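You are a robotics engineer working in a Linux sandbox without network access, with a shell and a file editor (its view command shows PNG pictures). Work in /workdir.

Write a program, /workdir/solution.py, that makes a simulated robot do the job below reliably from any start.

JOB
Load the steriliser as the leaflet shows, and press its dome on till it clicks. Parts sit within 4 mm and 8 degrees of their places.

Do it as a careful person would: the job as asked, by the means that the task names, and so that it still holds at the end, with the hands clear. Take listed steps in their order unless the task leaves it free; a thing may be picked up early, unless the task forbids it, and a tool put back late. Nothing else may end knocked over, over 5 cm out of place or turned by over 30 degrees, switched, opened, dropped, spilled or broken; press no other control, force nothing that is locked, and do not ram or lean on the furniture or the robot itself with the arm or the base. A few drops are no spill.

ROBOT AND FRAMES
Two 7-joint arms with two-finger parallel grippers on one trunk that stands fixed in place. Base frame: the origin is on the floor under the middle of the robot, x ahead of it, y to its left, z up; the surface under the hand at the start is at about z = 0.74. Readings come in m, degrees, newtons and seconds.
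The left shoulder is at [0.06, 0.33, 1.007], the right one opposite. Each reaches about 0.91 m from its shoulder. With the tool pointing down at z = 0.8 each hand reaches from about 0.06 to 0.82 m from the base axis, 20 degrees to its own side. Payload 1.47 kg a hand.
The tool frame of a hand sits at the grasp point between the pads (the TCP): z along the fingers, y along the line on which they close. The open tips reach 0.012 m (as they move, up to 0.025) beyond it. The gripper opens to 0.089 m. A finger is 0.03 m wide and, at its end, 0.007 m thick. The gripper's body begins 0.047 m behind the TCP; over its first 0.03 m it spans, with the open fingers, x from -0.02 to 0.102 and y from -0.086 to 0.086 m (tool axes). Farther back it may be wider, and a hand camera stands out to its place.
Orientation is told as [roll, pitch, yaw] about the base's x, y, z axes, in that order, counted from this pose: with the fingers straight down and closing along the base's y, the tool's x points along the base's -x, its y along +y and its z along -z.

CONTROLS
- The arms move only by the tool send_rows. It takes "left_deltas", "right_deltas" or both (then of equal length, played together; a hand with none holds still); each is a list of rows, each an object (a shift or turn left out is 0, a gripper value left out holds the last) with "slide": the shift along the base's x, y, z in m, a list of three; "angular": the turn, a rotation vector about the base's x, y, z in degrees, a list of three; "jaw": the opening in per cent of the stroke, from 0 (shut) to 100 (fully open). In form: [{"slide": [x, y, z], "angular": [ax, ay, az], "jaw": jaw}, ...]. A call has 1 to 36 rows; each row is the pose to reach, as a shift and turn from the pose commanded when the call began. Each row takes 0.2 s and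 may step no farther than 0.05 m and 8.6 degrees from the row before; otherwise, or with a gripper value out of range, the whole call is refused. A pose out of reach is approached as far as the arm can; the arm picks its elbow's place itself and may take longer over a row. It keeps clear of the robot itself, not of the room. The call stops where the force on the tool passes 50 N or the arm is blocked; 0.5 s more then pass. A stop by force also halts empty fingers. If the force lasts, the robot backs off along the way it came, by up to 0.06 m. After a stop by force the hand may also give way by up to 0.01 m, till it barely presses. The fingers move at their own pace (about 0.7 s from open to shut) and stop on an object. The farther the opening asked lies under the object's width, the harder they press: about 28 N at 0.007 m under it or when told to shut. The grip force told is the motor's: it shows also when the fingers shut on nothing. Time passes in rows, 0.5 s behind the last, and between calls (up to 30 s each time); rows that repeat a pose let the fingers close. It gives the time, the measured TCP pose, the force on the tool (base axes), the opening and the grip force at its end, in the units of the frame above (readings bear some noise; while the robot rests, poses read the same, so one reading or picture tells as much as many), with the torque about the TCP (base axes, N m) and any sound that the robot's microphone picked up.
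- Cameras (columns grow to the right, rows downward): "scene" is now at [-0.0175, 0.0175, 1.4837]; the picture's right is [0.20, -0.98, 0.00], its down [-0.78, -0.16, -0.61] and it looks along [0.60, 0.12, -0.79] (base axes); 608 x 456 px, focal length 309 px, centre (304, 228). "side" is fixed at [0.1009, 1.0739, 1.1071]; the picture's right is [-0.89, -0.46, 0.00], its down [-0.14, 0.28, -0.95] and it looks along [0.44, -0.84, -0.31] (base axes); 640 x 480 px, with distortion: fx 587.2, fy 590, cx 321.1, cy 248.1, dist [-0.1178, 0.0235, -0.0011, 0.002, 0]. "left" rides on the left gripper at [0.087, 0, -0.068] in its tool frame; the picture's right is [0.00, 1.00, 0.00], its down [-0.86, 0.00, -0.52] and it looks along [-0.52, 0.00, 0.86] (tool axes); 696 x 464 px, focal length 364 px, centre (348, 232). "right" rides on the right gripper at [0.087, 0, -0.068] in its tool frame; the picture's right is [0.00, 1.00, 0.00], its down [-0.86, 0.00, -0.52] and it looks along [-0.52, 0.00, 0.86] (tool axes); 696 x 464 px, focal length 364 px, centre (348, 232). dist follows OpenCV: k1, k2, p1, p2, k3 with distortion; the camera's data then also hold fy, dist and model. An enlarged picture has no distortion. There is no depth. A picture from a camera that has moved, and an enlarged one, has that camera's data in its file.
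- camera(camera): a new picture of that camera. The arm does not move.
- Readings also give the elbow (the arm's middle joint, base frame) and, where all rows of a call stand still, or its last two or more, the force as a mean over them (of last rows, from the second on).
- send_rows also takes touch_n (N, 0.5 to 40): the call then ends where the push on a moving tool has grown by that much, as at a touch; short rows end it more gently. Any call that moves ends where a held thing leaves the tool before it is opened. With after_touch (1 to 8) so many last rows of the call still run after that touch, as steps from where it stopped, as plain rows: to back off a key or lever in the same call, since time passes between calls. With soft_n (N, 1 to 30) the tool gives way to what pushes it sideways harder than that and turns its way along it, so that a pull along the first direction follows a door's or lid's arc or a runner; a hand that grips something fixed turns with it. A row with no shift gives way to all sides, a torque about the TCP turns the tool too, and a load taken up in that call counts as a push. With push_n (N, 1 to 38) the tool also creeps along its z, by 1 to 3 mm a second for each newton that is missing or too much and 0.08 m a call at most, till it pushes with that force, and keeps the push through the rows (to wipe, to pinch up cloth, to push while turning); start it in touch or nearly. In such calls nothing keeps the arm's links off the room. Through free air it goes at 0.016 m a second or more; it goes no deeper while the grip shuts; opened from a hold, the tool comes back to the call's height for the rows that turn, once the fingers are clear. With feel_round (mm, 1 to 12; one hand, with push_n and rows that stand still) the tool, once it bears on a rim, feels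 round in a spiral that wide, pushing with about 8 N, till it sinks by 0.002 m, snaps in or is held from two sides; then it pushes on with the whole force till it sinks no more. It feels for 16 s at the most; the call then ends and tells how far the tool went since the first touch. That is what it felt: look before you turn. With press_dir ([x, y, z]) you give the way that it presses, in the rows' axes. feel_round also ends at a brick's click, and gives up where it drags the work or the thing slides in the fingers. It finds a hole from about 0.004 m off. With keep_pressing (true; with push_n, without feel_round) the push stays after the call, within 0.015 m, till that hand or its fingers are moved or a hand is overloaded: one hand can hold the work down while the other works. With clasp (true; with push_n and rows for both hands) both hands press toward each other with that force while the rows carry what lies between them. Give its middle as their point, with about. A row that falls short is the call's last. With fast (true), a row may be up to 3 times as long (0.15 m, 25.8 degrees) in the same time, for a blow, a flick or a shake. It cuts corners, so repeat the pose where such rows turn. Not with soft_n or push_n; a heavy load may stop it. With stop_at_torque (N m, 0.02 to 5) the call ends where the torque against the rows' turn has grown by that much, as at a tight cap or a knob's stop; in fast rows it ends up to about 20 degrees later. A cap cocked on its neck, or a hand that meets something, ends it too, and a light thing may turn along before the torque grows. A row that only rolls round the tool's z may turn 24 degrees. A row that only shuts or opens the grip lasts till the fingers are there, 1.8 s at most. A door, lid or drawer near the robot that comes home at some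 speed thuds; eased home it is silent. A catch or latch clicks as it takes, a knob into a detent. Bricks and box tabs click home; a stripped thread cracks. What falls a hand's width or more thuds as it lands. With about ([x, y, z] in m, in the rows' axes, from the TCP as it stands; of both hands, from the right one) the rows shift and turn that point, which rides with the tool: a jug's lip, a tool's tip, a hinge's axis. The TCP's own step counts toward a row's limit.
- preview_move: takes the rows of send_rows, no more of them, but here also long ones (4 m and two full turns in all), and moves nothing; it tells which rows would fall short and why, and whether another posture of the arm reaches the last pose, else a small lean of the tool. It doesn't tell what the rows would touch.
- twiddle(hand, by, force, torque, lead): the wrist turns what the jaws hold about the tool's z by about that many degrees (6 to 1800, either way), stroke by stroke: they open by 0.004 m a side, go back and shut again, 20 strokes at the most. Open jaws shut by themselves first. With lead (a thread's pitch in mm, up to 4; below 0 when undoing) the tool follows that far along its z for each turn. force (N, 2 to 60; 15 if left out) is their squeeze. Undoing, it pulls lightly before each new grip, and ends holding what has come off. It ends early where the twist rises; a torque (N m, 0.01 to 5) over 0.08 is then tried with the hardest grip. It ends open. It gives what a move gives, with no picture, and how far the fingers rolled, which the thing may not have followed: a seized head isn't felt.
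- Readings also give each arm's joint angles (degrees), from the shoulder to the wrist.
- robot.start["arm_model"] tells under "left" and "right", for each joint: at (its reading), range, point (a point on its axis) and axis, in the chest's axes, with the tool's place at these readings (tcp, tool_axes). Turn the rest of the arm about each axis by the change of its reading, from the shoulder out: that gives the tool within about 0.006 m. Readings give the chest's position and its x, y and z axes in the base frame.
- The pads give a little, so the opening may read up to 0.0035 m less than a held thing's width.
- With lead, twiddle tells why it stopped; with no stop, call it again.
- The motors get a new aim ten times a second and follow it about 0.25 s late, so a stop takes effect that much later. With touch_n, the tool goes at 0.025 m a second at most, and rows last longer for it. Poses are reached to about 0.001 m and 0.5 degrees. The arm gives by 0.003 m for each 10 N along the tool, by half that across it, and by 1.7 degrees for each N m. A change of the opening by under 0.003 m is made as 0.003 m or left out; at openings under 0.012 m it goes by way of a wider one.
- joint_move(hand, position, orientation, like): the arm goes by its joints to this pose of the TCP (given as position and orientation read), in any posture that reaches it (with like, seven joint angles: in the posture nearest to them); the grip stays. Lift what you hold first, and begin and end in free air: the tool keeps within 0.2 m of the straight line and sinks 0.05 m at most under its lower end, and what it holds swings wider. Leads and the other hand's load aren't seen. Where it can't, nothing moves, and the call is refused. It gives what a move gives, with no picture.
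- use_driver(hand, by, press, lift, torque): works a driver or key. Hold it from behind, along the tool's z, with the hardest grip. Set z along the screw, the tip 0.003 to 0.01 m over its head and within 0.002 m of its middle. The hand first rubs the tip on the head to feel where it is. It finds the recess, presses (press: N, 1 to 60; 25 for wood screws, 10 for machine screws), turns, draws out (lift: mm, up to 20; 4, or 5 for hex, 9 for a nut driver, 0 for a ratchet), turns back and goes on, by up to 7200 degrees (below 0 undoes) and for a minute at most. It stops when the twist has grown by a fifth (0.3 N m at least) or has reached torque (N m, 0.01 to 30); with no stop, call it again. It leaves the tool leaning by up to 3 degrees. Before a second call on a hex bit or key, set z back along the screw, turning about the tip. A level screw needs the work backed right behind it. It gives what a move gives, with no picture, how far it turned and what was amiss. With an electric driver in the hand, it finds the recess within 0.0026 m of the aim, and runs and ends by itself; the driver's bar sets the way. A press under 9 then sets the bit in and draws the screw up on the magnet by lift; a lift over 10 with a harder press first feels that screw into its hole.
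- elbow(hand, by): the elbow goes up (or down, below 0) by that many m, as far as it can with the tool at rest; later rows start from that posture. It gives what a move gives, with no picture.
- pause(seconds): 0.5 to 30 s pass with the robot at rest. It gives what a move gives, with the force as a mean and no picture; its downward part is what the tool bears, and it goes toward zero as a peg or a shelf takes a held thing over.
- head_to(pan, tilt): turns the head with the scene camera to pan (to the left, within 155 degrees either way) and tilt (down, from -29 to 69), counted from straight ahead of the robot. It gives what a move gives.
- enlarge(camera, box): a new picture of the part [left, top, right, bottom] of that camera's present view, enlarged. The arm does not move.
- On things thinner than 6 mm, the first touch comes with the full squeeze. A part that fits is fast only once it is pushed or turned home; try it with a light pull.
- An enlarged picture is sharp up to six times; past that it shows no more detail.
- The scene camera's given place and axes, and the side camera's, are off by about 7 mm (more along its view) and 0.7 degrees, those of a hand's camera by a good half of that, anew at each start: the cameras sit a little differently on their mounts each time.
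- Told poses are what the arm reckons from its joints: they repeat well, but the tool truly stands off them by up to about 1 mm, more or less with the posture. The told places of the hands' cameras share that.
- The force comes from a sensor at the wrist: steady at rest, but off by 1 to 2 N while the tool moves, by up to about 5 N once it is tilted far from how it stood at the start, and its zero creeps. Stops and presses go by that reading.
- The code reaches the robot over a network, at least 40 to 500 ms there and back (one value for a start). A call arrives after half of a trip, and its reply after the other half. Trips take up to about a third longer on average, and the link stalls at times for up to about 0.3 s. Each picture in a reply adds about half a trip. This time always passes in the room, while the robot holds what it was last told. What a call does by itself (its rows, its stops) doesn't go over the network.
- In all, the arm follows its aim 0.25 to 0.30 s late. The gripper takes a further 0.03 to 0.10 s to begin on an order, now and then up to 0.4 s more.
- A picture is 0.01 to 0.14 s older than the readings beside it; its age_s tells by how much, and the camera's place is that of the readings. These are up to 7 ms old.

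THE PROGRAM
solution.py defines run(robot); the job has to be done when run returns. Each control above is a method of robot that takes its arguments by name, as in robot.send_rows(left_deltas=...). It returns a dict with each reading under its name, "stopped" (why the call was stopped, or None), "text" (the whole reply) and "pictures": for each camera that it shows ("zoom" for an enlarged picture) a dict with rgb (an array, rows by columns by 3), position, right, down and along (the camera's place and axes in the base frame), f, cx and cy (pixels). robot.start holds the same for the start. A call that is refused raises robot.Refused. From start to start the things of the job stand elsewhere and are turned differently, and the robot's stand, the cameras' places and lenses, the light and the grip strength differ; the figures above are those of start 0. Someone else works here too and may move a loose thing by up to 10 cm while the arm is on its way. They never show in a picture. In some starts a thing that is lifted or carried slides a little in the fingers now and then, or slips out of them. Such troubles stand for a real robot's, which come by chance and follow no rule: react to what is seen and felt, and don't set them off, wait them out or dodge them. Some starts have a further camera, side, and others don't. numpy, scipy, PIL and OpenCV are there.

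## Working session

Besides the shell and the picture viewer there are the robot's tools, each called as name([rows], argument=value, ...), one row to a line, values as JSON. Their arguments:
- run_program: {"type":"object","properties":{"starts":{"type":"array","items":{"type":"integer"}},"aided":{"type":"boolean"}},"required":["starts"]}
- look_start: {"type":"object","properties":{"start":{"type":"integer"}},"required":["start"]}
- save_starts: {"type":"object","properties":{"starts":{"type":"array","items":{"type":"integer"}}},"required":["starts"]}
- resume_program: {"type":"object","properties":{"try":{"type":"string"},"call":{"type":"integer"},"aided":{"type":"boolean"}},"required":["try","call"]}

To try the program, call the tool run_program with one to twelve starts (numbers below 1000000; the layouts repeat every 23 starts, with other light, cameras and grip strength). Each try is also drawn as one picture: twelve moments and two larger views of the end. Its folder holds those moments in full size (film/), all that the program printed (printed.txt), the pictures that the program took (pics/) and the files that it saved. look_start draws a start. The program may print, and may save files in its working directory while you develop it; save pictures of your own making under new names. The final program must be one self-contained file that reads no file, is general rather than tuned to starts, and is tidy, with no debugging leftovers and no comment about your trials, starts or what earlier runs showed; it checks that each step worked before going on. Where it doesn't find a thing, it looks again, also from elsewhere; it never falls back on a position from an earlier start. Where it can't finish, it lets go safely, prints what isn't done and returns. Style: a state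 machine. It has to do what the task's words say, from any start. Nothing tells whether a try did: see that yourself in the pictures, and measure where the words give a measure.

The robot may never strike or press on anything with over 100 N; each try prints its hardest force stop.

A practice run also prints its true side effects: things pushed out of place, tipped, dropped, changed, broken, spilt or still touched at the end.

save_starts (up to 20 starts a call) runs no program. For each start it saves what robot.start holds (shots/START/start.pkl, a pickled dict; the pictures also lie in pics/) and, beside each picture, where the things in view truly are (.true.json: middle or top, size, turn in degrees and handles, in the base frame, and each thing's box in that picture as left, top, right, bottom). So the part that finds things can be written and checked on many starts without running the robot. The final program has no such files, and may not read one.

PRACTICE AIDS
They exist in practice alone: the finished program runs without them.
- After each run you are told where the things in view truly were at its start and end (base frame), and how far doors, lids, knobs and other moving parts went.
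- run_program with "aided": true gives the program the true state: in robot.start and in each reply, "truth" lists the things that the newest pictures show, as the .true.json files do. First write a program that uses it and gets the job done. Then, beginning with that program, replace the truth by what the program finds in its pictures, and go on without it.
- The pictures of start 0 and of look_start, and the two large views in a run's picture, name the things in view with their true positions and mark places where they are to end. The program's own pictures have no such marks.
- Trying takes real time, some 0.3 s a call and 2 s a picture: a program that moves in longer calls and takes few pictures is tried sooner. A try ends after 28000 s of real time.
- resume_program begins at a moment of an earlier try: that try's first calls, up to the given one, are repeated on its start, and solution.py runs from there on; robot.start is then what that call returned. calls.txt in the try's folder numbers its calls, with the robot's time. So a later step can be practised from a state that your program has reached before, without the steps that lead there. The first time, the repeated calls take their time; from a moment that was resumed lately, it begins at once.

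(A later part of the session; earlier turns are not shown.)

```bash
cd /workdir && ls && wc -l src/*.py && cat tmp/dev.py && cat build.sh
```

```text
build.sh
explib.py
pics
runs
shots
solution.py
src
start0
tmp
tools
  132 src/10_geometry.py
  236 src/20_shapes.py
   37 src/25_gripper.py
  301 src/30_vision.py
  229 src/35_search.py
  237 src/40_arm.py
  156 src/50_plan.py
  162 src/55_scene.py
  343 src/60_job.py
 1833 total
# ---- development logging
import time as _time, traceback as _tb
_K={'bottle collar':collar_kind,'latex teat':teat_kind,'steriliser base':base_kind,'peg rack':rack_kind,'steriliser dome':dome_kind,'soother':soother_kind,'upturned bottle':bottle_kind,'draining board':board_kind,'leaflet':leaflet_kind}
_D=dict(truth=[],t=0,n=0,job=None,state='',told=set(),t0=_time.time(),quiet=0)
class _Stop(BaseException): pass
def _f(v,k=1000): return '['+' '.join(f'{x*k:.1f}' for x in v)+']'
def _err(t):
    c=[x for x in _D['truth'] if _K.get(x['name']) is t.kind]
    if not c: return f'{t.kind.name} {t.middle.round(3)} T{t.pose.tilt:.0f}'
    x=min(c,key=lambda x:np.linalg.norm(x['centre']-t.middle)); e=t.middle-x['centre']
    if t.kind in(board_kind,leaflet_kind): e[2]=0
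    return f"{t.kind.name} e{_f(e)} T{t.pose.tilt:.0f}/{x['tilt']}"+(f" y{np.degrees(wrap(bearing(t.pose.R[:,0])-np.radians(x['yaw']))):.1f}" if t.kind is rack_kind else '')
def _changes(new):
    job=_D['job']
    if job.scene.table is None: return
    for x in new:
        k=_K.get(x['name']); key=(x['name'],tuple(np.round(x['centre'],2)))
        if k is None or k in FIXTURES or key in _D['told']: continue
        if job.move and job.move.held and k is job.move.part.kind and np.linalg.norm((job.move.arm.tool*job.move.held).apply(k.shape.middle)-x['centre'])<0.02: continue
        if min([np.linalg.norm(t.middle-x['centre']) for t in job.scene.all_of(k)]+[1])>0.006:
            _D['told'].add(key); print(f"    TRUTH#{_D['n']} {k.name} is at {x['centre']} T{x['tilt']}")
class _Spy:
    def __init__(s,r): s.r=r; s.start=r.start; s.Refused=r.Refused
    def __getattr__(s,n):
        def call(**kw):
            if _D['n']>1500 or _time.time()-_D['t0']>2400: raise _Stop()
            r=getattr(s.r,n)(**kw); _D['n']+=1; _D['t']=r.get('time_s',_D['t'])
            if r.get('pictures') and r.get('truth'):
                new=r['truth']; _changes(new)
                _D['truth']=new if _D['job'].scene.table is not None and _D['state'] not in('search','inspect') else new+[x for x in _D['truth'] if not any(x['name']==y['name'] and np.linalg.norm(np.subtract(x['centre'],y['centre']))<.02 for y in new)]
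            if n!='camera':
                h=kw.get('hand') or ('left' if 'left_deltas' in kw else 'right' if 'right_deltas' in kw else _D['job'].arm.side); rows=kw.get(h+'_deltas',[{}])
                odd=[l for l in r['text'].split('\n') if l and not l.startswith(('time_s','left_','right_','chest','head pan','stops so','stopped','left joints allow','right joints allow'))]
                if r['stopped'] or odd or ('jaw' in rows[0] and r[h+'_gripper_force']>1) or _D['state']=='press':
                    print(f"      #{_D['n']} {n[:5]} {h[0]} n{len(rows)} p{r[h+'_position']} w{r[h+'_grip_width']} g{r[h+'_gripper_force']} F{r[h+'_wrist_force']}",'TOUCH' if 'as much as was asked' in (r['stopped'] or '') else r['stopped'] or '',*odd)
            return r
        return call
_adjust=adjust
def adjust(guesses,views,reaches=NEAR,others=(),mounts=(),by_holes=True):
    before={t:Thing(t.kind,t.pose) for t in guesses}
    sh=_adjust(guesses,views,reaches,others,mounts,by_holes)
    if mounts: print('    mounts',[_f(np.r_[m.error[:3],m.error[3:]*0.0573]) for m in mounts])
    elif _D['state'] not in('survey','calibrate'):
        for t in sh:
            if not _D['quiet'] or sh[t]<t.kind.least_share*1.25: print(f"    fit#{_D['n']} {_err(t)} moved{_f(t.middle-before[t].middle)} {angle_between(t.pose.axis,before[t].pose.axis):.1f}deg s{sh[t]:.2f}")
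    return sh
def _hush(name):
    f=getattr(Scene,name)
    def g(self,*a,**k):
        _D['quiet']=1; r=f(self,*a,**k); _D['quiet']=0; return r
    setattr(Scene,name,g)
_hush('review'); _hush('inspect'); _hush('find_missing')
_lose=Scene.lose
def _l(self,t): print('    LOST',_err(t),t.middle.round(3)); _lose(self,t)
Scene.lose=_l
def _wrap(name):
    f=getattr(Job,name)
    def g(self):
        _D['state']=name; t0=_time.process_time(); had=list(self.scene.things); old=self.move
        if name not in('search','plan','grasp','carry','set_down','check') or (name=='search' and self.scene.missing()): print(f"{name.upper()} #{_D['n']} t{_D['t']:.0f}")
        r=f(self); sc=self.scene
        if name=='calibrate': print('   ','; '.join(_err(t) for t in sc.things))
        if name in('survey','search') and (sc.missing() or name=='search' and had!=sc.things): print('    FOUND',[_err(t)+str(t.middle.round(3)) for t in sc.things if t not in had and name=='search'],'MISSING',[k.name for k in sc.missing()])
        if name=='inspect':
            print('    '+'; '.join(f"{t.kind.name} off{min(np.linalg.norm(t.middle-s.apply(t.kind.shape.middle)) for s in sc.seats(t.kind))*1000:.1f} T{t.pose.tilt:.0f}" for t in sc.things if sc.seats(t.kind) and np.linalg.norm((t.middle-sc.seats(t.kind)[0].p)[:2])<(.16 if t.kind in PLACES else .05) and t.middle[2]>.765 and (t.kind in PLACES)<=(np.linalg.norm((t.middle-sc.all_of(rack_kind)[0].middle)[:2])<.1)))
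        if name=='plan' and self.move is not old:
            m=self.move; a=np.degrees(attitude_angles(m.pick.R))
            print(f"MOVE #{_D['n']} t{_D['t']:.0f} {m.arm.side} {m.part.kind.name} at {m.part.middle.round(3)} T{m.part.pose.tilt:.0f} -> {m.goal.p.round(3)} T{m.goal.tilt:.0f}{' RELAY' if m.rest else ''} merit {m.merit:.1f} r{m.grip.radius} open {m.opening*1000:.0f} att {a.round()} cpu{_time.process_time()-t0:.1f}")
        return r
    setattr(Job,name,g)
for _s in State: _wrap(_s.name.lower())
def run(robot):
    job=_D['job']=Job(_Spy(robot))
    try: job.run()
    except _Stop: print('WATCHDOG')
    except Exception: print(_tb.format_exc())
    print('END',_D['n'],_D['t'],'cpu',round(_time.process_time()),'real',round(_time.time()-_D['t0']))
    print('\n'*3000)
#!/bin/bash
cd /workdir; out=solution.py; : > $out
for f in src/[0-9]*.py "$@"; do cat $f >> $out; printf '\n\n' >> $out; done
python3 - <<'PY'
s=open('/workdir/solution.py').read().rstrip('\n')+'\n'; open('/workdir/solution.py','w').write(s); compile(s,'solution.py','exec')
PY
```

```bash
cd /workdir && cat src/10_geometry.py src/20_shapes.py
```

```text
"""Load a bottle steriliser as its leaflet shows and press the dome home.

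The hand cameras find every thing by fitting its shape to coloured edges. A planner picks the hand,
the grasp and the tool poses that are in reach and clear of the other things; a part that cannot go
to its place in one move is first set down on the table, nearer or more upright. Each part is
measured again in the fingers before it is put in, and checked in its place afterwards.
"""
from dataclasses import dataclass, field, replace
from enum import Enum, auto
from functools import cache, cached_property
from itertools import product

import cv2
import numpy as np
from scipy.spatial.transform import Rotation, Slerp

MM = 0.001
DEGREE = np.pi / 180
TABLE = 0.74
UP = np.array([0.0, 0.0, 1.0])


# ---------------------------------------------------------------- geometry

def unit(v):
    return v / np.maximum(np.linalg.norm(v, axis=-1, keepdims=True), 1e-12)


def dot(a, b):
    return np.sum(a * b, axis=-1)


def turn(vector):
    return Rotation.from_rotvec(vector).as_matrix()


def heading(angle):
    return np.stack([np.cos(angle), np.sin(angle), np.zeros_like(angle, dtype=float)], axis=-1)


def bearing(v):
    return np.arctan2(v[..., 1], v[..., 0])


def wrap(angle):
    return (angle + np.pi) % (2 * np.pi) - np.pi


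def angle_between(a, b):
    return np.degrees(np.arccos(np.clip(dot(unit(a), unit(b)), -1, 1)))


def swing(a, b):
    """The shortest rotation vector that takes direction a to direction b."""
    normal = np.cross(a, b)
    size = np.linalg.norm(normal)
    return normal / size * np.arctan2(size, a @ b) if size > 1e-9 else np.array([np.pi * (a @ b < 0), 0, 0])


def grid(xs, ys, zs):
    return np.stack(np.meshgrid(xs, ys, zs), axis=-1).reshape(-1, 3)


def directions(tilts, count):
    """Axes at these angles (degrees) from the vertical, spread round it."""
    axes = []
    for tilt in np.radians(tilts):
        around = np.linspace(0, 2 * np.pi, count if np.sin(tilt) > 0.01 else 1, endpoint=False)
        axes.append(np.sin(tilt) * heading(around) + np.cos(tilt) * UP)
    return np.concatenate(axes)


@dataclass(frozen=True, eq=False)
class Pose:
    """A place and its axes, or an array of them."""
    p: np.ndarray
    R: np.ndarray

    @staticmethod
    def along(p, axis):
        """With z along the axis and y level."""
        R = Rotation.from_euler("ZY", [bearing(axis), angle_between(axis, UP) * DEGREE]).as_matrix()
        return Pose(np.asarray(p, float), R)

    @staticmethod
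    def flat(x, y, z, yaw=0.0):
        return Pose(np.array([x, y, z], float), turn(yaw * UP))

    @property
    def axis(self):
        return self.R[..., 2]

    @property
    def tilt(self):
        return angle_between(self.axis, UP)

    def __getitem__(self, which):
        return Pose(self.p[which], self.R[which])

    def __mul__(self, other):
        return Pose(self.p + (self.R @ other.p[..., None])[..., 0], self.R @ other.R)

    def inverse(self):
        R = np.swapaxes(self.R, -1, -2)
        return Pose(-(R @ self.p[..., None])[..., 0], R)

    def apply(self, points):
        return points @ np.swapaxes(self.R, -1, -2) + (self.p if self.p.ndim == 1 else self.p[..., None, :])

    def local(self, points):
        return (points - self.p) @ self.R

    def moved(self, shift):
        return Pose(self.p + shift, self.R)

    def turned(self, vector, centre):
        R = turn(vector)
        return Pose(centre + R @ (self.p - centre), R @ self.R)

    def angle_to(self, other):
        return np.degrees(Rotation.from_matrix(other.R @ np.swapaxes(self.R, -1, -2)).magnitude())


def attitude(azimuth, roll, lean):
    """Tool axes with the camera on the side of the azimuth and the fingers leaning that way from straight down."""
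    angles = np.stack(np.broadcast_arrays(azimuth, roll, -lean), axis=-1)
    return Rotation.from_euler("ZXY", angles).as_matrix() @ np.diag([1.0, -1.0, -1.0])


def attitude_angles(R):
    """Azimuth, roll and lean of tool axes."""
    return bearing(R[..., 1]) + np.pi / 2, -np.arcsin(np.clip(R[..., 2, 1], -1, 1)), np.arctan2(R[..., 2, 0], -R[..., 2, 2])
# ---------------------------------------------------------------- shapes of the things

PURPLE, PINK, AMBER, GREEN, WHITE, CLEAR, NOTHING = range(7)


class Lathe:
    """A body of revolution about its z axis, from runs of (colour, radius, height, radius, height, ...) in mm."""
    CELL = 0.5 * MM
    BORDER = 0.05

    def __init__(self, *runs):
        corners, colours = [], []
        for colour, *values in runs:
            for corner in zip(values[::2], values[1::2]):
                corners.append(corner)
                colours.append(colour)
        self.outline = np.array(corners, float) * MM
        self.colours = np.array(colours[1:])
        self.radius, self.height = self.outline.max(axis=0)
        self.size = np.hypot(self.radius, self.height / 2)
        self.middle = self.height / 2 * UP

    @cached_property
    def skin(self):
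        return self.surface(1.8 * MM)

    @cached_property
    def field(self):
        r, z = np.meshgrid(np.arange(0, self.radius + self.BORDER, self.CELL),
                           np.arange(-self.BORDER, self.height + self.BORDER, self.CELL), indexing="ij")
        distance, inside = np.full(r.shape, np.inf), np.zeros(r.shape, bool)
        for (r0, z0), (r1, z1) in zip(self.outline[:-1], self.outline[1:]):
            t = np.clip(((r - r0) * (r1 - r0) + (z - z0) * (z1 - z0)) / ((r1 - r0) ** 2 + (z1 - z0) ** 2), 0, 1)
            distance = np.minimum(distance, np.hypot(r - r0 - t * (r1 - r0), z - z0 - t * (z1 - z0)))
            if z0 != z1:
                inside ^= ((z0 > z) != (z1 > z)) & (r < r0 + (z - z0) * (r1 - r0) / (z1 - z0))
        return np.where(inside, -distance, distance).astype(np.float32)

    def distance(self, points):
        """Signed distance from the surface; no more than BORDER is told."""
        r = np.rint(np.hypot(points[..., 0], points[..., 1]) / self.CELL).astype(int)
        z = np.rint((points[..., 2] + self.BORDER) / self.CELL).astype(int)
        return self.field[np.minimum(r, self.field.shape[0] - 1), np.clip(z, 0, self.field.shape[1] - 1)]

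    def cast(self, eye, rays):
        """The colour that each ray from the eye meets first, and how far along the ray."""
        (r0, z0), (r1, z1) = self.outline[:-1].T, self.outline[1:].T
        rise = np.where(z1 == z0, 1e-6, z1 - z0)
        slope = (r1 - r0) / rise
        radius, growth = r0 + slope * (eye[2] - z0), slope * rays[:, 2:]
        a = dot(rays[:, :2], rays[:, :2])[:, None] - growth ** 2
        b = (rays[:, :2] @ eye[:2])[:, None] - radius * growth
        c = eye[:2] @ eye[:2] - radius ** 2
        with np.errstate(invalid="ignore", divide="ignore"):
            root = np.sqrt(b * b - a * c)
            t = np.stack([(-b - root) / a, (-b + root) / a])
            share = (eye[2] + t * rays[:, 2:] - z0) / rise
            t = np.where((share >= 0) & (share <= 1) & (t > 0), t, np.inf).min(axis=0)
        nearest = t.min(axis=1)
        return np.where(np.isfinite(nearest), self.colours[t.argmin(axis=1)], NOTHING), nearest

    def edges(self, eye):
        """Points on the borders of the coloured areas seen from the eye, their outward normals and colours."""
        points, tangents = [], []
        for r, z in self.outline[self.outline[:, 0] > 0]:
            around = np.linspace(0, 2 * np.pi, int(np.clip(r / MM * 3, 16, 90)), endpoint=False)
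            points.append(r * heading(around) + z * UP)
            tangents.append(heading(around + np.pi / 2))
        for (r0, z0), (r1, z1) in zip(self.outline[:-1], self.outline[1:]):
            if abs(z1 - z0) < 3 * MM:
                continue
            cosine = (r0 + (r1 - r0) / (z1 - z0) * (eye[2] - z0)) / max(np.hypot(*eye[:2]), 1e-9)
            if abs(cosine) < 1:
                for side in heading(bearing(eye) + np.arccos(cosine) * np.array([-1, 1])):
                    low, high = r0 * side + z0 * UP, r1 * side + z1 * UP
                    line = np.linspace(low, high, int(abs(z1 - z0) / (2.5 * MM)) + 2)[1:-1]
                    points.append(line)
                    tangents.append(np.broadcast_to(high - low, line.shape))
        points = np.concatenate(points)
        normals = unit(np.cross(points - eye, np.concatenate(tangents)))
        ahead, behind = (self.cast(eye, points + side * 0.1 * MM * normals - eye)[0] for side in (1, -1))
        colours = np.minimum(ahead, behind)
        keep = (ahead != behind) & (colours <= WHITE)
        normals[ahead < behind] *= -1
        return points[keep], normals[keep], colours[keep]

    def hides(self, eye, points):
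        """Which of the points lie behind the body, seen from the eye."""
        return self.cast(eye, points - eye)[1] < 0.995

    def surface(self, spacing):
        """Points spread over the surface."""
        rings = []
        for a, b in zip(self.outline[:-1], self.outline[1:]):
            for r, z in np.linspace(a, b, int(np.linalg.norm(b - a) / spacing) + 1, endpoint=False):
                around = np.linspace(0, 2 * np.pi, int(2 * np.pi * r / spacing) + 4, endpoint=False)
                rings.append(r * heading(around) + z * UP)
        return np.concatenate(rings)

    def resting(self, spot, axis):
        """The pose with that axis in which the body touches the table, its middle over the spot."""
        return Pose.along(spot - self.middle[2] * axis * [1, 1, 0] - self.lowest(axis) * UP, axis)

    def lowest(self, axis):
        """Height of the lowest point over the body's origin when its axis points that way."""
        level = np.hypot(axis[..., 0], axis[..., 1])[..., None]
        return np.min(self.outline[:, 1] * axis[..., 2:] - self.outline[:, 0] * level, axis=-1)


class Block:
    """A box between two corners, in mm."""

    def __init__(self, low, high):
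        self.low, self.high = np.array(low, float) * MM, np.array(high, float) * MM
        self.middle, self.half = (self.low + self.high) / 2, (self.high - self.low) / 2
        self.size = np.linalg.norm(self.half)

    @cached_property
    def skin(self):
        return self.surface(2.5 * MM)

    def distance(self, points):
        beyond = np.abs(points - self.middle) - self.half
        return np.linalg.norm(np.maximum(beyond, 0), axis=-1) + np.minimum(beyond.max(axis=-1), 0)

    def surface(self, spacing):
        ticks = [np.linspace(a, b, int(np.ceil((b - a) / spacing)) + 1) for a, b in zip(self.low, self.high)]
        points = grid(*ticks)
        return points[self.distance(points) > -1e-6]

    def hides(self, eye, points):
        """Which of the points lie behind the box, seen from the eye."""
        with np.errstate(divide="ignore", invalid="ignore"):
            ends = (np.stack([self.low, self.high])[:, None] - eye) / (points - eye)
        enter, leave = ends.min(axis=0).max(axis=-1), ends.max(axis=0).min(axis=-1)
        return (enter < leave) & (enter < 1) & (leave > 0)


COLLAR = Lathe((PURPLE, 17.5, 0, 21, 0, 21, 18, 19.8, 19.5, 12.3, 19.5), (CLEAR, 12.3, 16.5, 17.5, 16.5, 17.5, 0))
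TEAT = Lathe((AMBER, 0, 0, 17.5, 0, 17.5, 2, 12.7, 2.2, 12.7, 15.5, 5.2, 26, 5.2, 30, 5.7, 34, 3.8, 37.2, 0, 38))
SOOTHER = Lathe((AMBER, 0, 0, 4, 0, 6.7, 8, 5, 18, 5, 24), (PINK, 12, 24, 20, 27, 20, 29, 18, 30.3, 9.3, 31),
                (WHITE, 9.3, 42, 7, 45, 0, 45))
BOTTLE = Lathe((CLEAR, 0, 0, 16.5, 0, 16.5, 12, 24.5, 22, 24.5, 27), (PURPLE, 24.5, 41.5), (CLEAR, 24.5, 92.5),
               (PURPLE, 24.5, 107), (CLEAR, 23.5, 110, 20, 112, 0, 112))
DOME = Lathe((CLEAR, 0, 125, 80, 122, 96, 112, 101, 100, 109.5, 0), (GREEN, 111.5, 0, 111.5, 11),
             (CLEAR, 110, 11.5, 103, 100, 98, 114, 81, 124.5, 14, 128), (GREEN, 14, 141, 18, 143, 18, 155, 15, 158, 0, 158))
RACK = Lathe((GREEN, 0, 0, 103, 0, 103, 4, 9, 4, 9, 63, 12, 66, 12, 76, 10, 78, 0, 78))
BASE = Lathe((CLEAR, 0, 0, 104, 0, 116, 26, 117, 42), (WHITE, 115, 42, 112.5, 30, 107, 30, 104, 19, 97, 19, 90, 3, 0, 3))
CONE_PEG = Lathe((GREEN, 0, 0, 13.2, 0, 13.2, 17, 6, 34, 0, 34))
STEP_PEG = Lathe((GREEN, 0, 0, 11.2, 0, 11.2, 21.5, 8.3, 24.5, 8.3, 31, 4, 37.5, 0, 37.5))
TUBE = Lathe((GREEN, 8, 0, 12, 0, 12, 34.5, 10, 34.5, 8, 31.5, 8, 0))
BOARD_PEG = Lathe((WHITE, 0, 0, 13.2, 0, 13.2, 40, 0, 40))

STATIONS = [CONE_PEG, STEP_PEG, CONE_PEG, STEP_PEG, CONE_PEG, TUBE, STEP_PEG, TUBE]
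STATION_SPOTS = 70 * MM * heading(np.radians(45) * np.arange(8))
RACK_HOLES = np.concatenate([r * MM * heading(np.radians(22.5 + 45 * np.arange(8))) for r in (30, 42, 92)]) + 4 * MM * UP
RACK_LEDGE, DOME_LEDGE = 18 * MM, 30.5 * MM
CARD_SLOPE = np.radians(53.5)
CARD = Pose(np.zeros(3), turn([0, np.pi / 2 - CARD_SLOPE, 0]))


@dataclass(frozen=True)
class Grip:
    """A round stretch of a part that the pads can take, in mm."""
    radius: float
    low: float
    high: float
    soft: bool = False

    @property
    def width(self):
        return 2 * self.radius * MM

    @property
    def middle(self):
        return (self.low + self.high) / 2 * MM * UP

    @property
    def squeezed(self):
        """The opening to ask for."""
        return self.width - (4.5 if self.soft else 8) * MM


@dataclass(frozen=True, eq=False)
class Kind:
    """A sort of thing. Each rest is a tilt (degrees) at which it may be let go on the table and the tilt it settles at."""
    name: str
    count: int
    shape: object
    fittings: tuple = ()
    grips: tuple = ()
    rests: tuple = ((0, 0),)
    least_share: float = 0.45


def fittings_at(shapes, spots):
    return tuple((shape, Pose.flat(*spot)) for shape, spot in zip(shapes, spots))


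collar_kind = Kind("collar", 3, COLLAR, grips=(Grip(21, 0, 18),), rests=((0, 0), (20, 0), (90, 90), (102, 90)))
teat_kind = Kind("teat", 3, TEAT, grips=(Grip(12.7, 2.5, 15.5, soft=True),), rests=((0, 0), (22, 0)))
soother_kind = Kind("soother", 2, SOOTHER, grips=(Grip(9.3, 31, 42), Grip(20, 26, 30)), rests=((59, 59), (72, 59)))
bottle_kind = Kind("bottle", 3, BOTTLE, grips=(Grip(24.5, 72, 107),), rests=((0, 0), (90, 90)), least_share=0.15)
dome_kind = Kind("dome", 1, DOME, grips=(Grip(18, 143, 155),), least_share=0.3)
rack_kind = Kind("rack", 1, RACK, fittings_at(STATIONS, STATION_SPOTS), (Grip(12, 66, 76),), least_share=0.25)
base_kind = Kind("base", 1, BASE, least_share=0.35)
board_kind = Kind("board", 1, Block((-32, -195, 0), (32, 195, 9.5)),
                  fittings_at([BOARD_PEG] * 5, [(0, y * MM, 0) for y in (-166, -83, 0, 83, 166)]))
leaflet_kind = Kind("leaflet", 1, Block((0, -210, 0), (190, 210, 5)), ((Block((0, -210, 0), (5, 210, 330)), CARD),))

# The leaflet's steps in their order; for the small parts, the pegs they go on and their height (mm) over the rack's foot.
STEPS = [rack_kind, collar_kind, teat_kind, soother_kind, bottle_kind, dome_kind]
PLACES = {collar_kind: (STEP_PEG, 4), teat_kind: (STEP_PEG, 23.5), soother_kind: (TUBE, 10.5), bottle_kind: (CONE_PEG, 4)}


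@dataclass(eq=False)
class Thing:
    kind: Kind
    pose: Pose
    squash: np.ndarray = field(default_factory=lambda: np.eye(3))

    @property
    def middle(self):
        return self.pose.apply(self.kind.shape.middle)

    def bodies(self):
        return [(self.kind.shape, self.pose)] + [(shape, self.pose * pose) for shape, pose in self.kind.fittings]

    def hides(self, eye, points):
        """Which of the points lie behind this thing, seen from the eye."""
        behind, rays = np.zeros(len(points), bool), unit(points - eye)
        for shape, pose in self.bodies():
            near = np.linalg.norm(np.cross(pose.apply(shape.middle) - eye, rays), axis=1) < shape.size
            if near.any():
                behind[near] |= shape.hides(pose.local(eye), pose.local(points[near]))
        return behind
```

```bash
cd /workdir && cat src/25_gripper.py src/30_vision.py
```

```text
# ---------------------------------------------------------------- shape of the gripper

STROKE = 88.7 * MM
PAD_LENGTH, PAD_HALF = 40 * MM, 15.5 * MM
CAMERA_SPOT = np.array([0.087, 0.0, -0.068])
CAMERA_VIEW = np.array([-0.5176, 0.0, 0.8556])


def fingertip(width):
    """How far the tips stand beyond the tool's origin at this opening: each finger swings on a 55 mm link."""
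    return np.sqrt((55 * MM) ** 2 - (width / 2 - 8.9 * MM) ** 2) - 30.04 * MM


def finger_blocks(width):
    """Pad, finger back, knuckle and outer link of both fingers, in tool axes."""
    y, z = width / 2 / MM, fingertip(width) / MM
    blocks = []
    for half, near, far, back, front in ((15.5, 0, 7, 40, 0), (8, 7, 13.5, 40, 8.5), (14, 0, 20, 70, 39),
                                         (7, 15, 33, 80, 48), (7, 30, 50 - y / 7, 92, 60)):
        blocks.append(Block((-half, y + near, z - back), (half, y + far, z - front)))
        blocks.append(Block((-half, -y - far, z - back), (half, -y - near, z - front)))
    return blocks


HAND_BLOCKS = [Block((-24, -51, -95), (24, 51, -47)), Block((-36, -48, -165), (36, 48, -95)),
               Block((-62, -18, -128), (-30, 18, -79)), Block((72, -16, -102), (109, 16, -64)),
               Block((30, -7, -130), (80, 7, -92))]


@cache
def gripper_points(width, closed):
    """Points all over the gripper at that opening, and on the tips as far out as they swing in closing."""
    fingers = finger_blocks(width)
    points = [block.surface(6 * MM) for block in fingers[:4]] + [block.surface(11 * MM) for block in fingers[4:]]
    tips = np.concatenate(points[:4])
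    tips = tips[tips[:, 2] > fingertip(width) - 9 * MM] + (fingertip(closed) - fingertip(width)) * UP
    return np.concatenate([tips] + points + [block.surface(16 * MM) for block in HAND_BLOCKS])
# ---------------------------------------------------------------- pictures

# For each colour, the mix of red, green and blue that is high on it and low on all the others.
CHANNELS = np.array([[0, -1, 1], [1, -1.3, 0.3], [0.5, 0.5, -1], [-0.75, 1, -0.25], [0.33, 0.34, 0.33]], np.float32)
HUES = {PURPLE: (36, 95, 0.16), PINK: (-8, 33, 0.24), AMBER: (-80, -28, 0.30), GREEN: (-178, -120, 0.17)}


class Mount:
    """What is known of one camera: how it truly sits against its told place, and how it shows the table."""

    def __init__(self):
        self.error = np.zeros(6)
        self.grey = None


class View:
    """One picture of a hand's camera, with the tool pose and the opening at which it was taken."""

    def __init__(self, picture, mount, tool, width):
        axes = np.column_stack([picture["right"], picture["down"], picture["along"]])
        self.told = Pose(np.array(picture["position"], float), Rotation.from_matrix(axes).as_matrix())
        self.focal, self.centre = picture["f"], np.array([picture["cx"], picture["cy"]]) - 0.5
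        self.mount, self.tool, self.fingers = mount, tool, finger_blocks(width)
        rgb = np.asarray(picture["rgb"], np.float32)
        self.height, self.width = rgb.shape[:2]
        if mount.grey is None:
            mount.grey = self._table_colour(rgb)
        self.image = rgb / mount.grey
        self.labels = self._labels()
        self.open = self._outside_fingers()

    @property
    def camera(self):
        return self.told * Pose(self.mount.error[:3], turn(self.mount.error[3:]))

    def project(self, points):
        seen = self.camera.local(points)
        return self.centre + self.focal * seen[..., :2] / np.maximum(seen[..., 2:], 1e-3)

    def rays(self, pixels):
        flat = (np.asarray(pixels, float) - self.centre) / self.focal
        return unit(np.concatenate([flat, np.ones_like(flat[..., :1])], axis=-1) @ self.camera.R.T)

    def at_height(self, pixels, height):
        eye, rays = self.camera.p, self.rays(pixels)
        return eye + rays * ((height - eye[2]) / np.minimum(rays[..., 2], -1e-3))[..., None]

    def shows(self, points, others=()):
        """Which of the points are in the picture, and behind neither a finger nor one of the other things."""
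        pixels, eye = self.project(points), self.camera.p
        shown = np.all((pixels > 3) & (pixels < np.array([self.width, self.height]) - 4), axis=-1)
        shown &= ~np.any([block.hides(self.tool.local(eye), self.tool.local(points)) for block in self.fingers], axis=0)
        for other in others:
            shown[shown] = ~other.hides(eye, points[shown])
        return shown

    def sample(self, pixels):
        pixels = pixels.astype(np.float32)
        return cv2.remap(self.image, pixels[..., 0], pixels[..., 1], cv2.INTER_LINEAR, borderMode=cv2.BORDER_REPLICATE)

    def index(self, pixels):
        """Rows and columns of the pixels, those outside put on the picture's frame."""
        pixels = np.clip(np.rint(pixels), 0, [self.width - 1, self.height - 1]).astype(int)
        return pixels[..., 1], pixels[..., 0]

    def _table_colour(self, rgb):
        x, y = np.meshgrid(np.arange(0.5, 0.9, 0.005), np.arange(-0.4, 0.65, 0.005))
        points = np.column_stack([x.ravel(), y.ravel(), np.full(x.size, TABLE)])
        colours = cv2.blur(rgb, (5, 5))[self.index(self.project(points[self.shows(points)]))] + 1
        code = np.log(np.column_stack([colours[:, 1] ** 0.3, colours[:, 0] / colours[:, 1], colours[:, 2] / colours[:, 1]]))
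        near = np.linalg.norm(code[::20, None] - code, axis=-1) < 0.05
        dark = colours[::20, 1] < np.percentile(colours[:, 1], 70)
        return np.median(colours[near[np.argmax(near.sum(axis=1) * dark)]], axis=0)

    def _labels(self):
        image = cv2.GaussianBlur(self.image, (0, 0), 0.7)
        light = image.mean(axis=2)
        red, blue = image[..., 0] - image[..., 1], image[..., 2] - image[..., 1]
        hue, strength = np.degrees(np.arctan2(blue, red)), np.hypot(red, blue) / (light + 0.25)
        bright = max(1.45, 0.4 + 0.53 * np.percentile(light, 98))
        labels = np.where((light > bright) & (strength < 0.2), WHITE, NOTHING).astype(np.uint8)
        for colour, (low, high, least) in HUES.items():
            labels[(hue > low) & (hue < high) & (strength > least)] = colour
        return labels

    def _outside_fingers(self):
        mask = np.zeros((self.height, self.width), np.uint8)
        for block in self.fingers:
            corners = np.clip(self.project(self.tool.apply(block.surface(1.0))), -5000, 5000)
            cv2.fillConvexPoly(mask, cv2.convexHull(corners.astype(np.int32)), 1)
        mask = cv2.dilate(mask, np.ones((9, 9), np.uint8))
        mask[[0, -1]] = mask[:, [0, -1]] = 1
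        return mask == 0

    def blobs(self, mask, least):
        """Middles and areas, in pixels, of the connected parts of a mask."""
        _, _, stats, middles = cv2.connectedComponentsWithStats(mask.astype(np.uint8))
        keep = stats[1:, cv2.CC_STAT_AREA] >= least
        return middles[1:][keep], stats[1:, cv2.CC_STAT_AREA][keep]

    def holes(self, plate):
        """Pixels at the middles of the dark round holes that this picture shows in a green plate at that pose."""
        height = abs((plate.p - self.camera.p) @ plate.axis)
        size = int(np.clip(10 * MM * self.focal / height, 5, 61)) | 1
        disc = cv2.getStructuringElement(cv2.MORPH_ELLIPSE, (size, size))
        light = cv2.GaussianBlur(self.image[..., 1], (0, 0), 0.6)
        depth = 1 - light / np.maximum(cv2.morphologyEx(light, cv2.MORPH_CLOSE, disc), 0.2)
        in_green = cv2.morphologyEx((self.labels == GREEN).astype(np.uint8), cv2.MORPH_CLOSE, disc) > 0
        count, parts = cv2.connectedComponents(((depth > 0.3) & in_green).astype(np.uint8))
        rows, columns = np.nonzero(parts)
        part, weight = parts[rows, columns], np.minimum(depth[rows, columns], 0.6) - 0.25
        total = np.maximum(np.bincount(part, weight, count), 1e-9)
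        middles = np.column_stack([np.bincount(part, weight * c, count) / total for c in (columns, rows)])[1:]
        rays = self.rays(middles)
        slant = np.maximum(np.abs(rays @ plate.axis), 0.05)
        area = np.bincount(part, minlength=count)[1:] * (height / self.focal) ** 2 * (rays @ self.camera.axis / slant) ** 3
        radius = np.sqrt(area / np.pi)
        return middles[(radius > 1.4 * MM) & (radius < 4 * MM)]


# ---------------------------------------------------------------- measuring poses

@dataclass
class Marks:
    """Points of a thing, each found to lie a gap off its expected place, across the line of sight."""
    points: np.ndarray
    normals: np.ndarray
    gaps: np.ndarray
    sought: int


def visible_edges(thing, view, others):
    """Points, normals and colours of the thing's colour borders that the picture should show, and their share of all."""
    unsquash = np.linalg.inv(thing.squash)
    points, normals, colours = thing.kind.shape.edges(thing.pose.local(view.camera.p) @ unsquash)
    points, normals = thing.pose.apply(points @ thing.squash), unit(normals @ unsquash) @ thing.pose.R.T
    plain = (colours != WHITE) | (thing.kind is base_kind)
    keep = plain & view.shows(points + 0.7 * MM * normals) & view.shows(points - 0.7 * MM * normals, others)
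    return points[keep], normals[keep], colours[keep], keep.sum() / max(plain.sum(), 1)


def edge_marks(thing, view, reach, others):
    """Looks along each expected colour border for the true one, up to reach away."""
    points, normals, colours, _ = visible_edges(thing, view, others)
    if not len(points):
        return Marks(points, normals, np.zeros(0), 0)
    step = max(0.5 * view.camera.local(thing.middle)[2] / view.focal, 0.12 * MM)
    half = int(np.ceil(reach / step)) + 4
    offsets = step * np.arange(-half, half + 1)
    pixels = view.project(points[:, None] + offsets[:, None] * normals[:, None])
    profile = view.sample(pixels)
    profile = (profile[:, :-2] + profile[:, 1:-1] + profile[:, 2:]) / 3
    sides = np.stack([profile[:, :-4], profile[:, 4:]])
    tint, light = dot(sides, CHANNELS[colours][:, None]), sides.mean(axis=-1)
    fading = np.where(colours == WHITE, 0.88, 0.62)[:, None]
    fades = (tint[1] < fading * tint[0]) | (tint[1] / (light[1] + 0.1) < fading * tint[0] / (light[0] + 0.1))
    right_colour = view.labels[view.index(pixels[:, :-6])] == colours[:, None]
    drop = np.hypot(tint[0] - tint[1], 0.5 * (np.sqrt(light[0]) - np.sqrt(light[1])))
    peak = (drop[:, 1:-1] >= drop[:, :-2]) & (drop[:, 1:-1] > drop[:, 2:])
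    merit = (np.minimum(drop, 0.4) * right_colour * fades)[:, 1:-1] * peak * np.exp(-0.5 * (offsets[4:-4] / reach) ** 2)
    found = np.nonzero(merit.max(axis=1) > 0.04)[0]
    best = merit[found].argmax(axis=1)
    before, at, after = (drop[found, best + k] for k in range(3))
    gaps = offsets[best + 4] + 0.5 * step * (before - after) / (before - 2 * at + after)
    return Marks(points[found], normals[found], gaps, len(points))


def hole_marks(rack, view, reach, others, holes):
    """Pairs the rack's holes with those in the picture; each pair gives a mark in two directions."""
    points = rack.pose.apply(RACK_HOLES)
    points = points[view.shows(points, others)]
    if not len(points) or not len(holes):
        return Marks(points[:0], points[:0], np.zeros(0), 2 * len(points))
    sight = points - view.camera.p
    misses = view.rays(holes) * np.linalg.norm(sight, axis=1)[:, None, None] - sight[:, None]
    misses = misses[np.arange(len(points)), np.linalg.norm(misses, axis=-1).argmin(axis=1)]
    found = np.linalg.norm(misses, axis=1) < reach
    across = unit(np.cross(sight[found], view.camera.R[:, 1]))
    normals = np.concatenate([across, unit(np.cross(sight[found], across))])
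    return Marks(np.tile(points[found], (2, 1)), normals, dot(normals, np.tile(misses[found], (2, 1))), 2 * len(points))


@dataclass
class Guess:
    """A pose and how far it may be off: shifts (mm) and turns (degrees) along and about the given axes."""
    pose: Pose
    shifts: tuple
    turns: tuple
    axes: np.ndarray = field(default_factory=lambda: np.eye(3))

    def terms(self, thing):
        frame = np.kron(np.eye(2), self.axes)
        spread = np.concatenate([np.array(self.shifts) * MM, np.radians(self.turns)])
        information = frame / spread ** 2 @ frame.T
        off = np.concatenate([thing.middle - self.pose.apply(thing.kind.shape.middle),
                              Rotation.from_matrix(thing.pose.R @ self.pose.R.T).as_rotvec()])
        return information, -information @ off


MOUNT_SPREAD = np.array([4 * MM] * 3 + [np.radians(0.6)] * 3)
WIDE, NEAR = (9, 6, 4, 2.5, 1.5, 1.5), (4, 2.5, 1.5, 1.5)


def adjust(guesses, views, reaches=NEAR, others=(), mounts=(), by_holes=True):
    """Fits the things (a dict of thing: guess), and the given camera mounts, to the pictures; the others may hide them.

    Returns for each thing the share of its expected marks that the pictures bear out.
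    """
    things = list(guesses)
    size = 6 * (len(things) + len(mounts))
    holes = {view: view.holes(thing.pose) for thing in things for view in views if thing.kind is rack_kind and by_holes}
    shares = {}
    for reach in np.array(reaches) * MM:
        rows, gaps, weights, scales = [np.zeros((0, size))], [np.zeros(0)], [np.zeros(0)], [np.zeros(0)]
        information, pull = np.zeros((size, size)), np.zeros(size)
        for i, thing in enumerate(things):
            slot = slice(6 * i, 6 * i + 6)
            information[slot, slot], pull[slot] = guesses[thing].terms(thing)
            borne_out = sought = 0
            for view in views:
                camera = view.camera
                distance = np.linalg.norm(thing.middle - camera.p)
                if distance > 0.75 or camera.local(thing.middle)[2] < 0.03:
                    continue
                noise = 0.15 * MM + 0.25 * distance / view.focal
                if thing.kind is rack_kind and by_holes:
                    marks, worth = hole_marks(thing, view, max(reach, 2.5 * MM), others, holes[view]), 30
                else:
                    marks, worth = edge_marks(thing, view, reach, others), 12
                borne_out += np.sum(np.abs(marks.gaps) < 0.4 * MM + 1.5 * noise)
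                sought += marks.sought
                row = np.zeros((len(marks.gaps), size))
                row[:, slot] = np.hstack([marks.normals, np.cross(marks.points - thing.middle, marks.normals)])
                if view.mount in mounts:
                    first = 6 * (len(things) + mounts.index(view.mount))
                    lever = np.cross(marks.points - camera.p, marks.normals)
                    row[:, first:first + 6] = -np.hstack([marks.normals @ camera.R, lever @ camera.R])
                rows.append(row)
                gaps.append(marks.gaps)
                weights.append(np.full(len(row), min(1, worth / max(marks.sought, 1)) / noise ** 2))
                scales.append(np.full(len(row), max(1.5 * noise, 0.3 * reach)))
            shares[thing] = borne_out / max(sought, 12)
        for k, mount in enumerate(mounts, len(things)):
            slot = slice(6 * k, 6 * k + 6)
            information[slot, slot], pull[slot] = np.diag(MOUNT_SPREAD ** -2), -mount.error / MOUNT_SPREAD ** 2
        rows, gaps, weights, scales = map(np.concatenate, (rows, gaps, weights, scales))
        change = np.zeros(size)
        for slack in (3, 1.5, 1, 1):
            trust = weights / (1 + ((gaps - rows @ change) / (slack * scales)) ** 2) ** 2
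            change = np.linalg.solve(information + rows.T * trust @ rows, pull + rows.T * trust @ gaps)
        for thing, step in zip(things, change.reshape(-1, 6)):
            thing.pose = thing.pose.turned(step[3:], thing.middle).moved(step[:3])
        for mount, step in zip(mounts, change.reshape(-1, 6)[len(things):]):
            mount.error = mount.error + step
    return shares


def stood_up(thing, height=None):
    """The thing's pose made exactly upright about its middle, with its foot at that height if one is given."""
    pose = thing.pose.turned(swing(thing.pose.axis, UP), thing.middle)
    return pose if height is None else pose.moved((height - pose.p[2]) * UP)


def measure(thing, views, reaches=NEAR, others=()):
    """Fits a thing at rest; one that stands nearly upright on the table is taken to stand exactly so."""
    share = adjust({thing: Guess(thing.pose, (10, 10, 6), (15, 15, 15))}, views, reaches, others)[thing]
    if thing.pose.tilt < (6 if thing.kind is bottle_kind else 10):
        upright = Thing(thing.kind, stood_up(thing))
        on_table = abs(upright.pose.p[2] - TABLE) < 3.5 * MM
        guess = Guess(stood_up(thing, TABLE if on_table else None), (10, 10, 0.4 if on_table else 6), (0.1, 0.1, 15))
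        upright_share = adjust({upright: guess}, views, NEAR, others)[upright]
        if upright_share > 0.85 * share:
            thing.pose, share = upright.pose, upright_share
    return share


def orient_rack(rack, views):
    """Finds the rack's turn: from its holes up to an eighth of a turn, then from its two dark tubes."""
    plate = rack.pose.moved(4 * MM * UP)
    spots = np.concatenate([view.at_height(view.holes(plate), plate.p[2]) for view in views]) - plate.p
    spots = spots[np.linalg.norm(spots, axis=1) < RACK.radius]
    if len(spots) < 6:
        return 0.0
    yaws = np.radians(np.arange(0, 45, 1.5))
    shifts = MM * np.array([(x, y, 0) for x in range(-8, 9, 2) for y in range(-8, 9, 2)])
    trials = [Pose.flat(*shift, yaw) for yaw in yaws for shift in shifts]
    misses = [np.linalg.norm((trial.apply(RACK_HOLES) - spots[:, None])[..., :2], axis=-1).min(axis=1) for trial in trials]
    best = trials[np.argmax(np.exp(-(np.array(misses) / (2.5 * MM)) ** 2).sum(axis=1))]
    rack.pose = best.moved(rack.pose.p)
    share = adjust({rack: Guess(rack.pose, (10, 10, 2), (1, 1, 10))}, views)[rack]
    mouths = rack.pose.apply(STATION_SPOTS + 34 * MM * UP)
    darkness = np.zeros(8)
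    for view in views:
        seen = view.shows(mouths) & (view.labels[view.index(view.project(mouths))] != AMBER)
        if seen.sum() >= 5:
            light = view.sample(view.project(mouths)[None])[0, :, 1]
            darkness += np.where(seen, 1 - light / np.median(light[seen]), 0)
    tubes = np.array([station is TUBE for station in STATIONS])
    eighths = np.argmax([darkness @ np.roll(tubes, k) for k in range(8)])
    rack.pose = rack.pose.turned(np.radians(45 * eighths) * rack.pose.axis, rack.pose.p)
    return share
```

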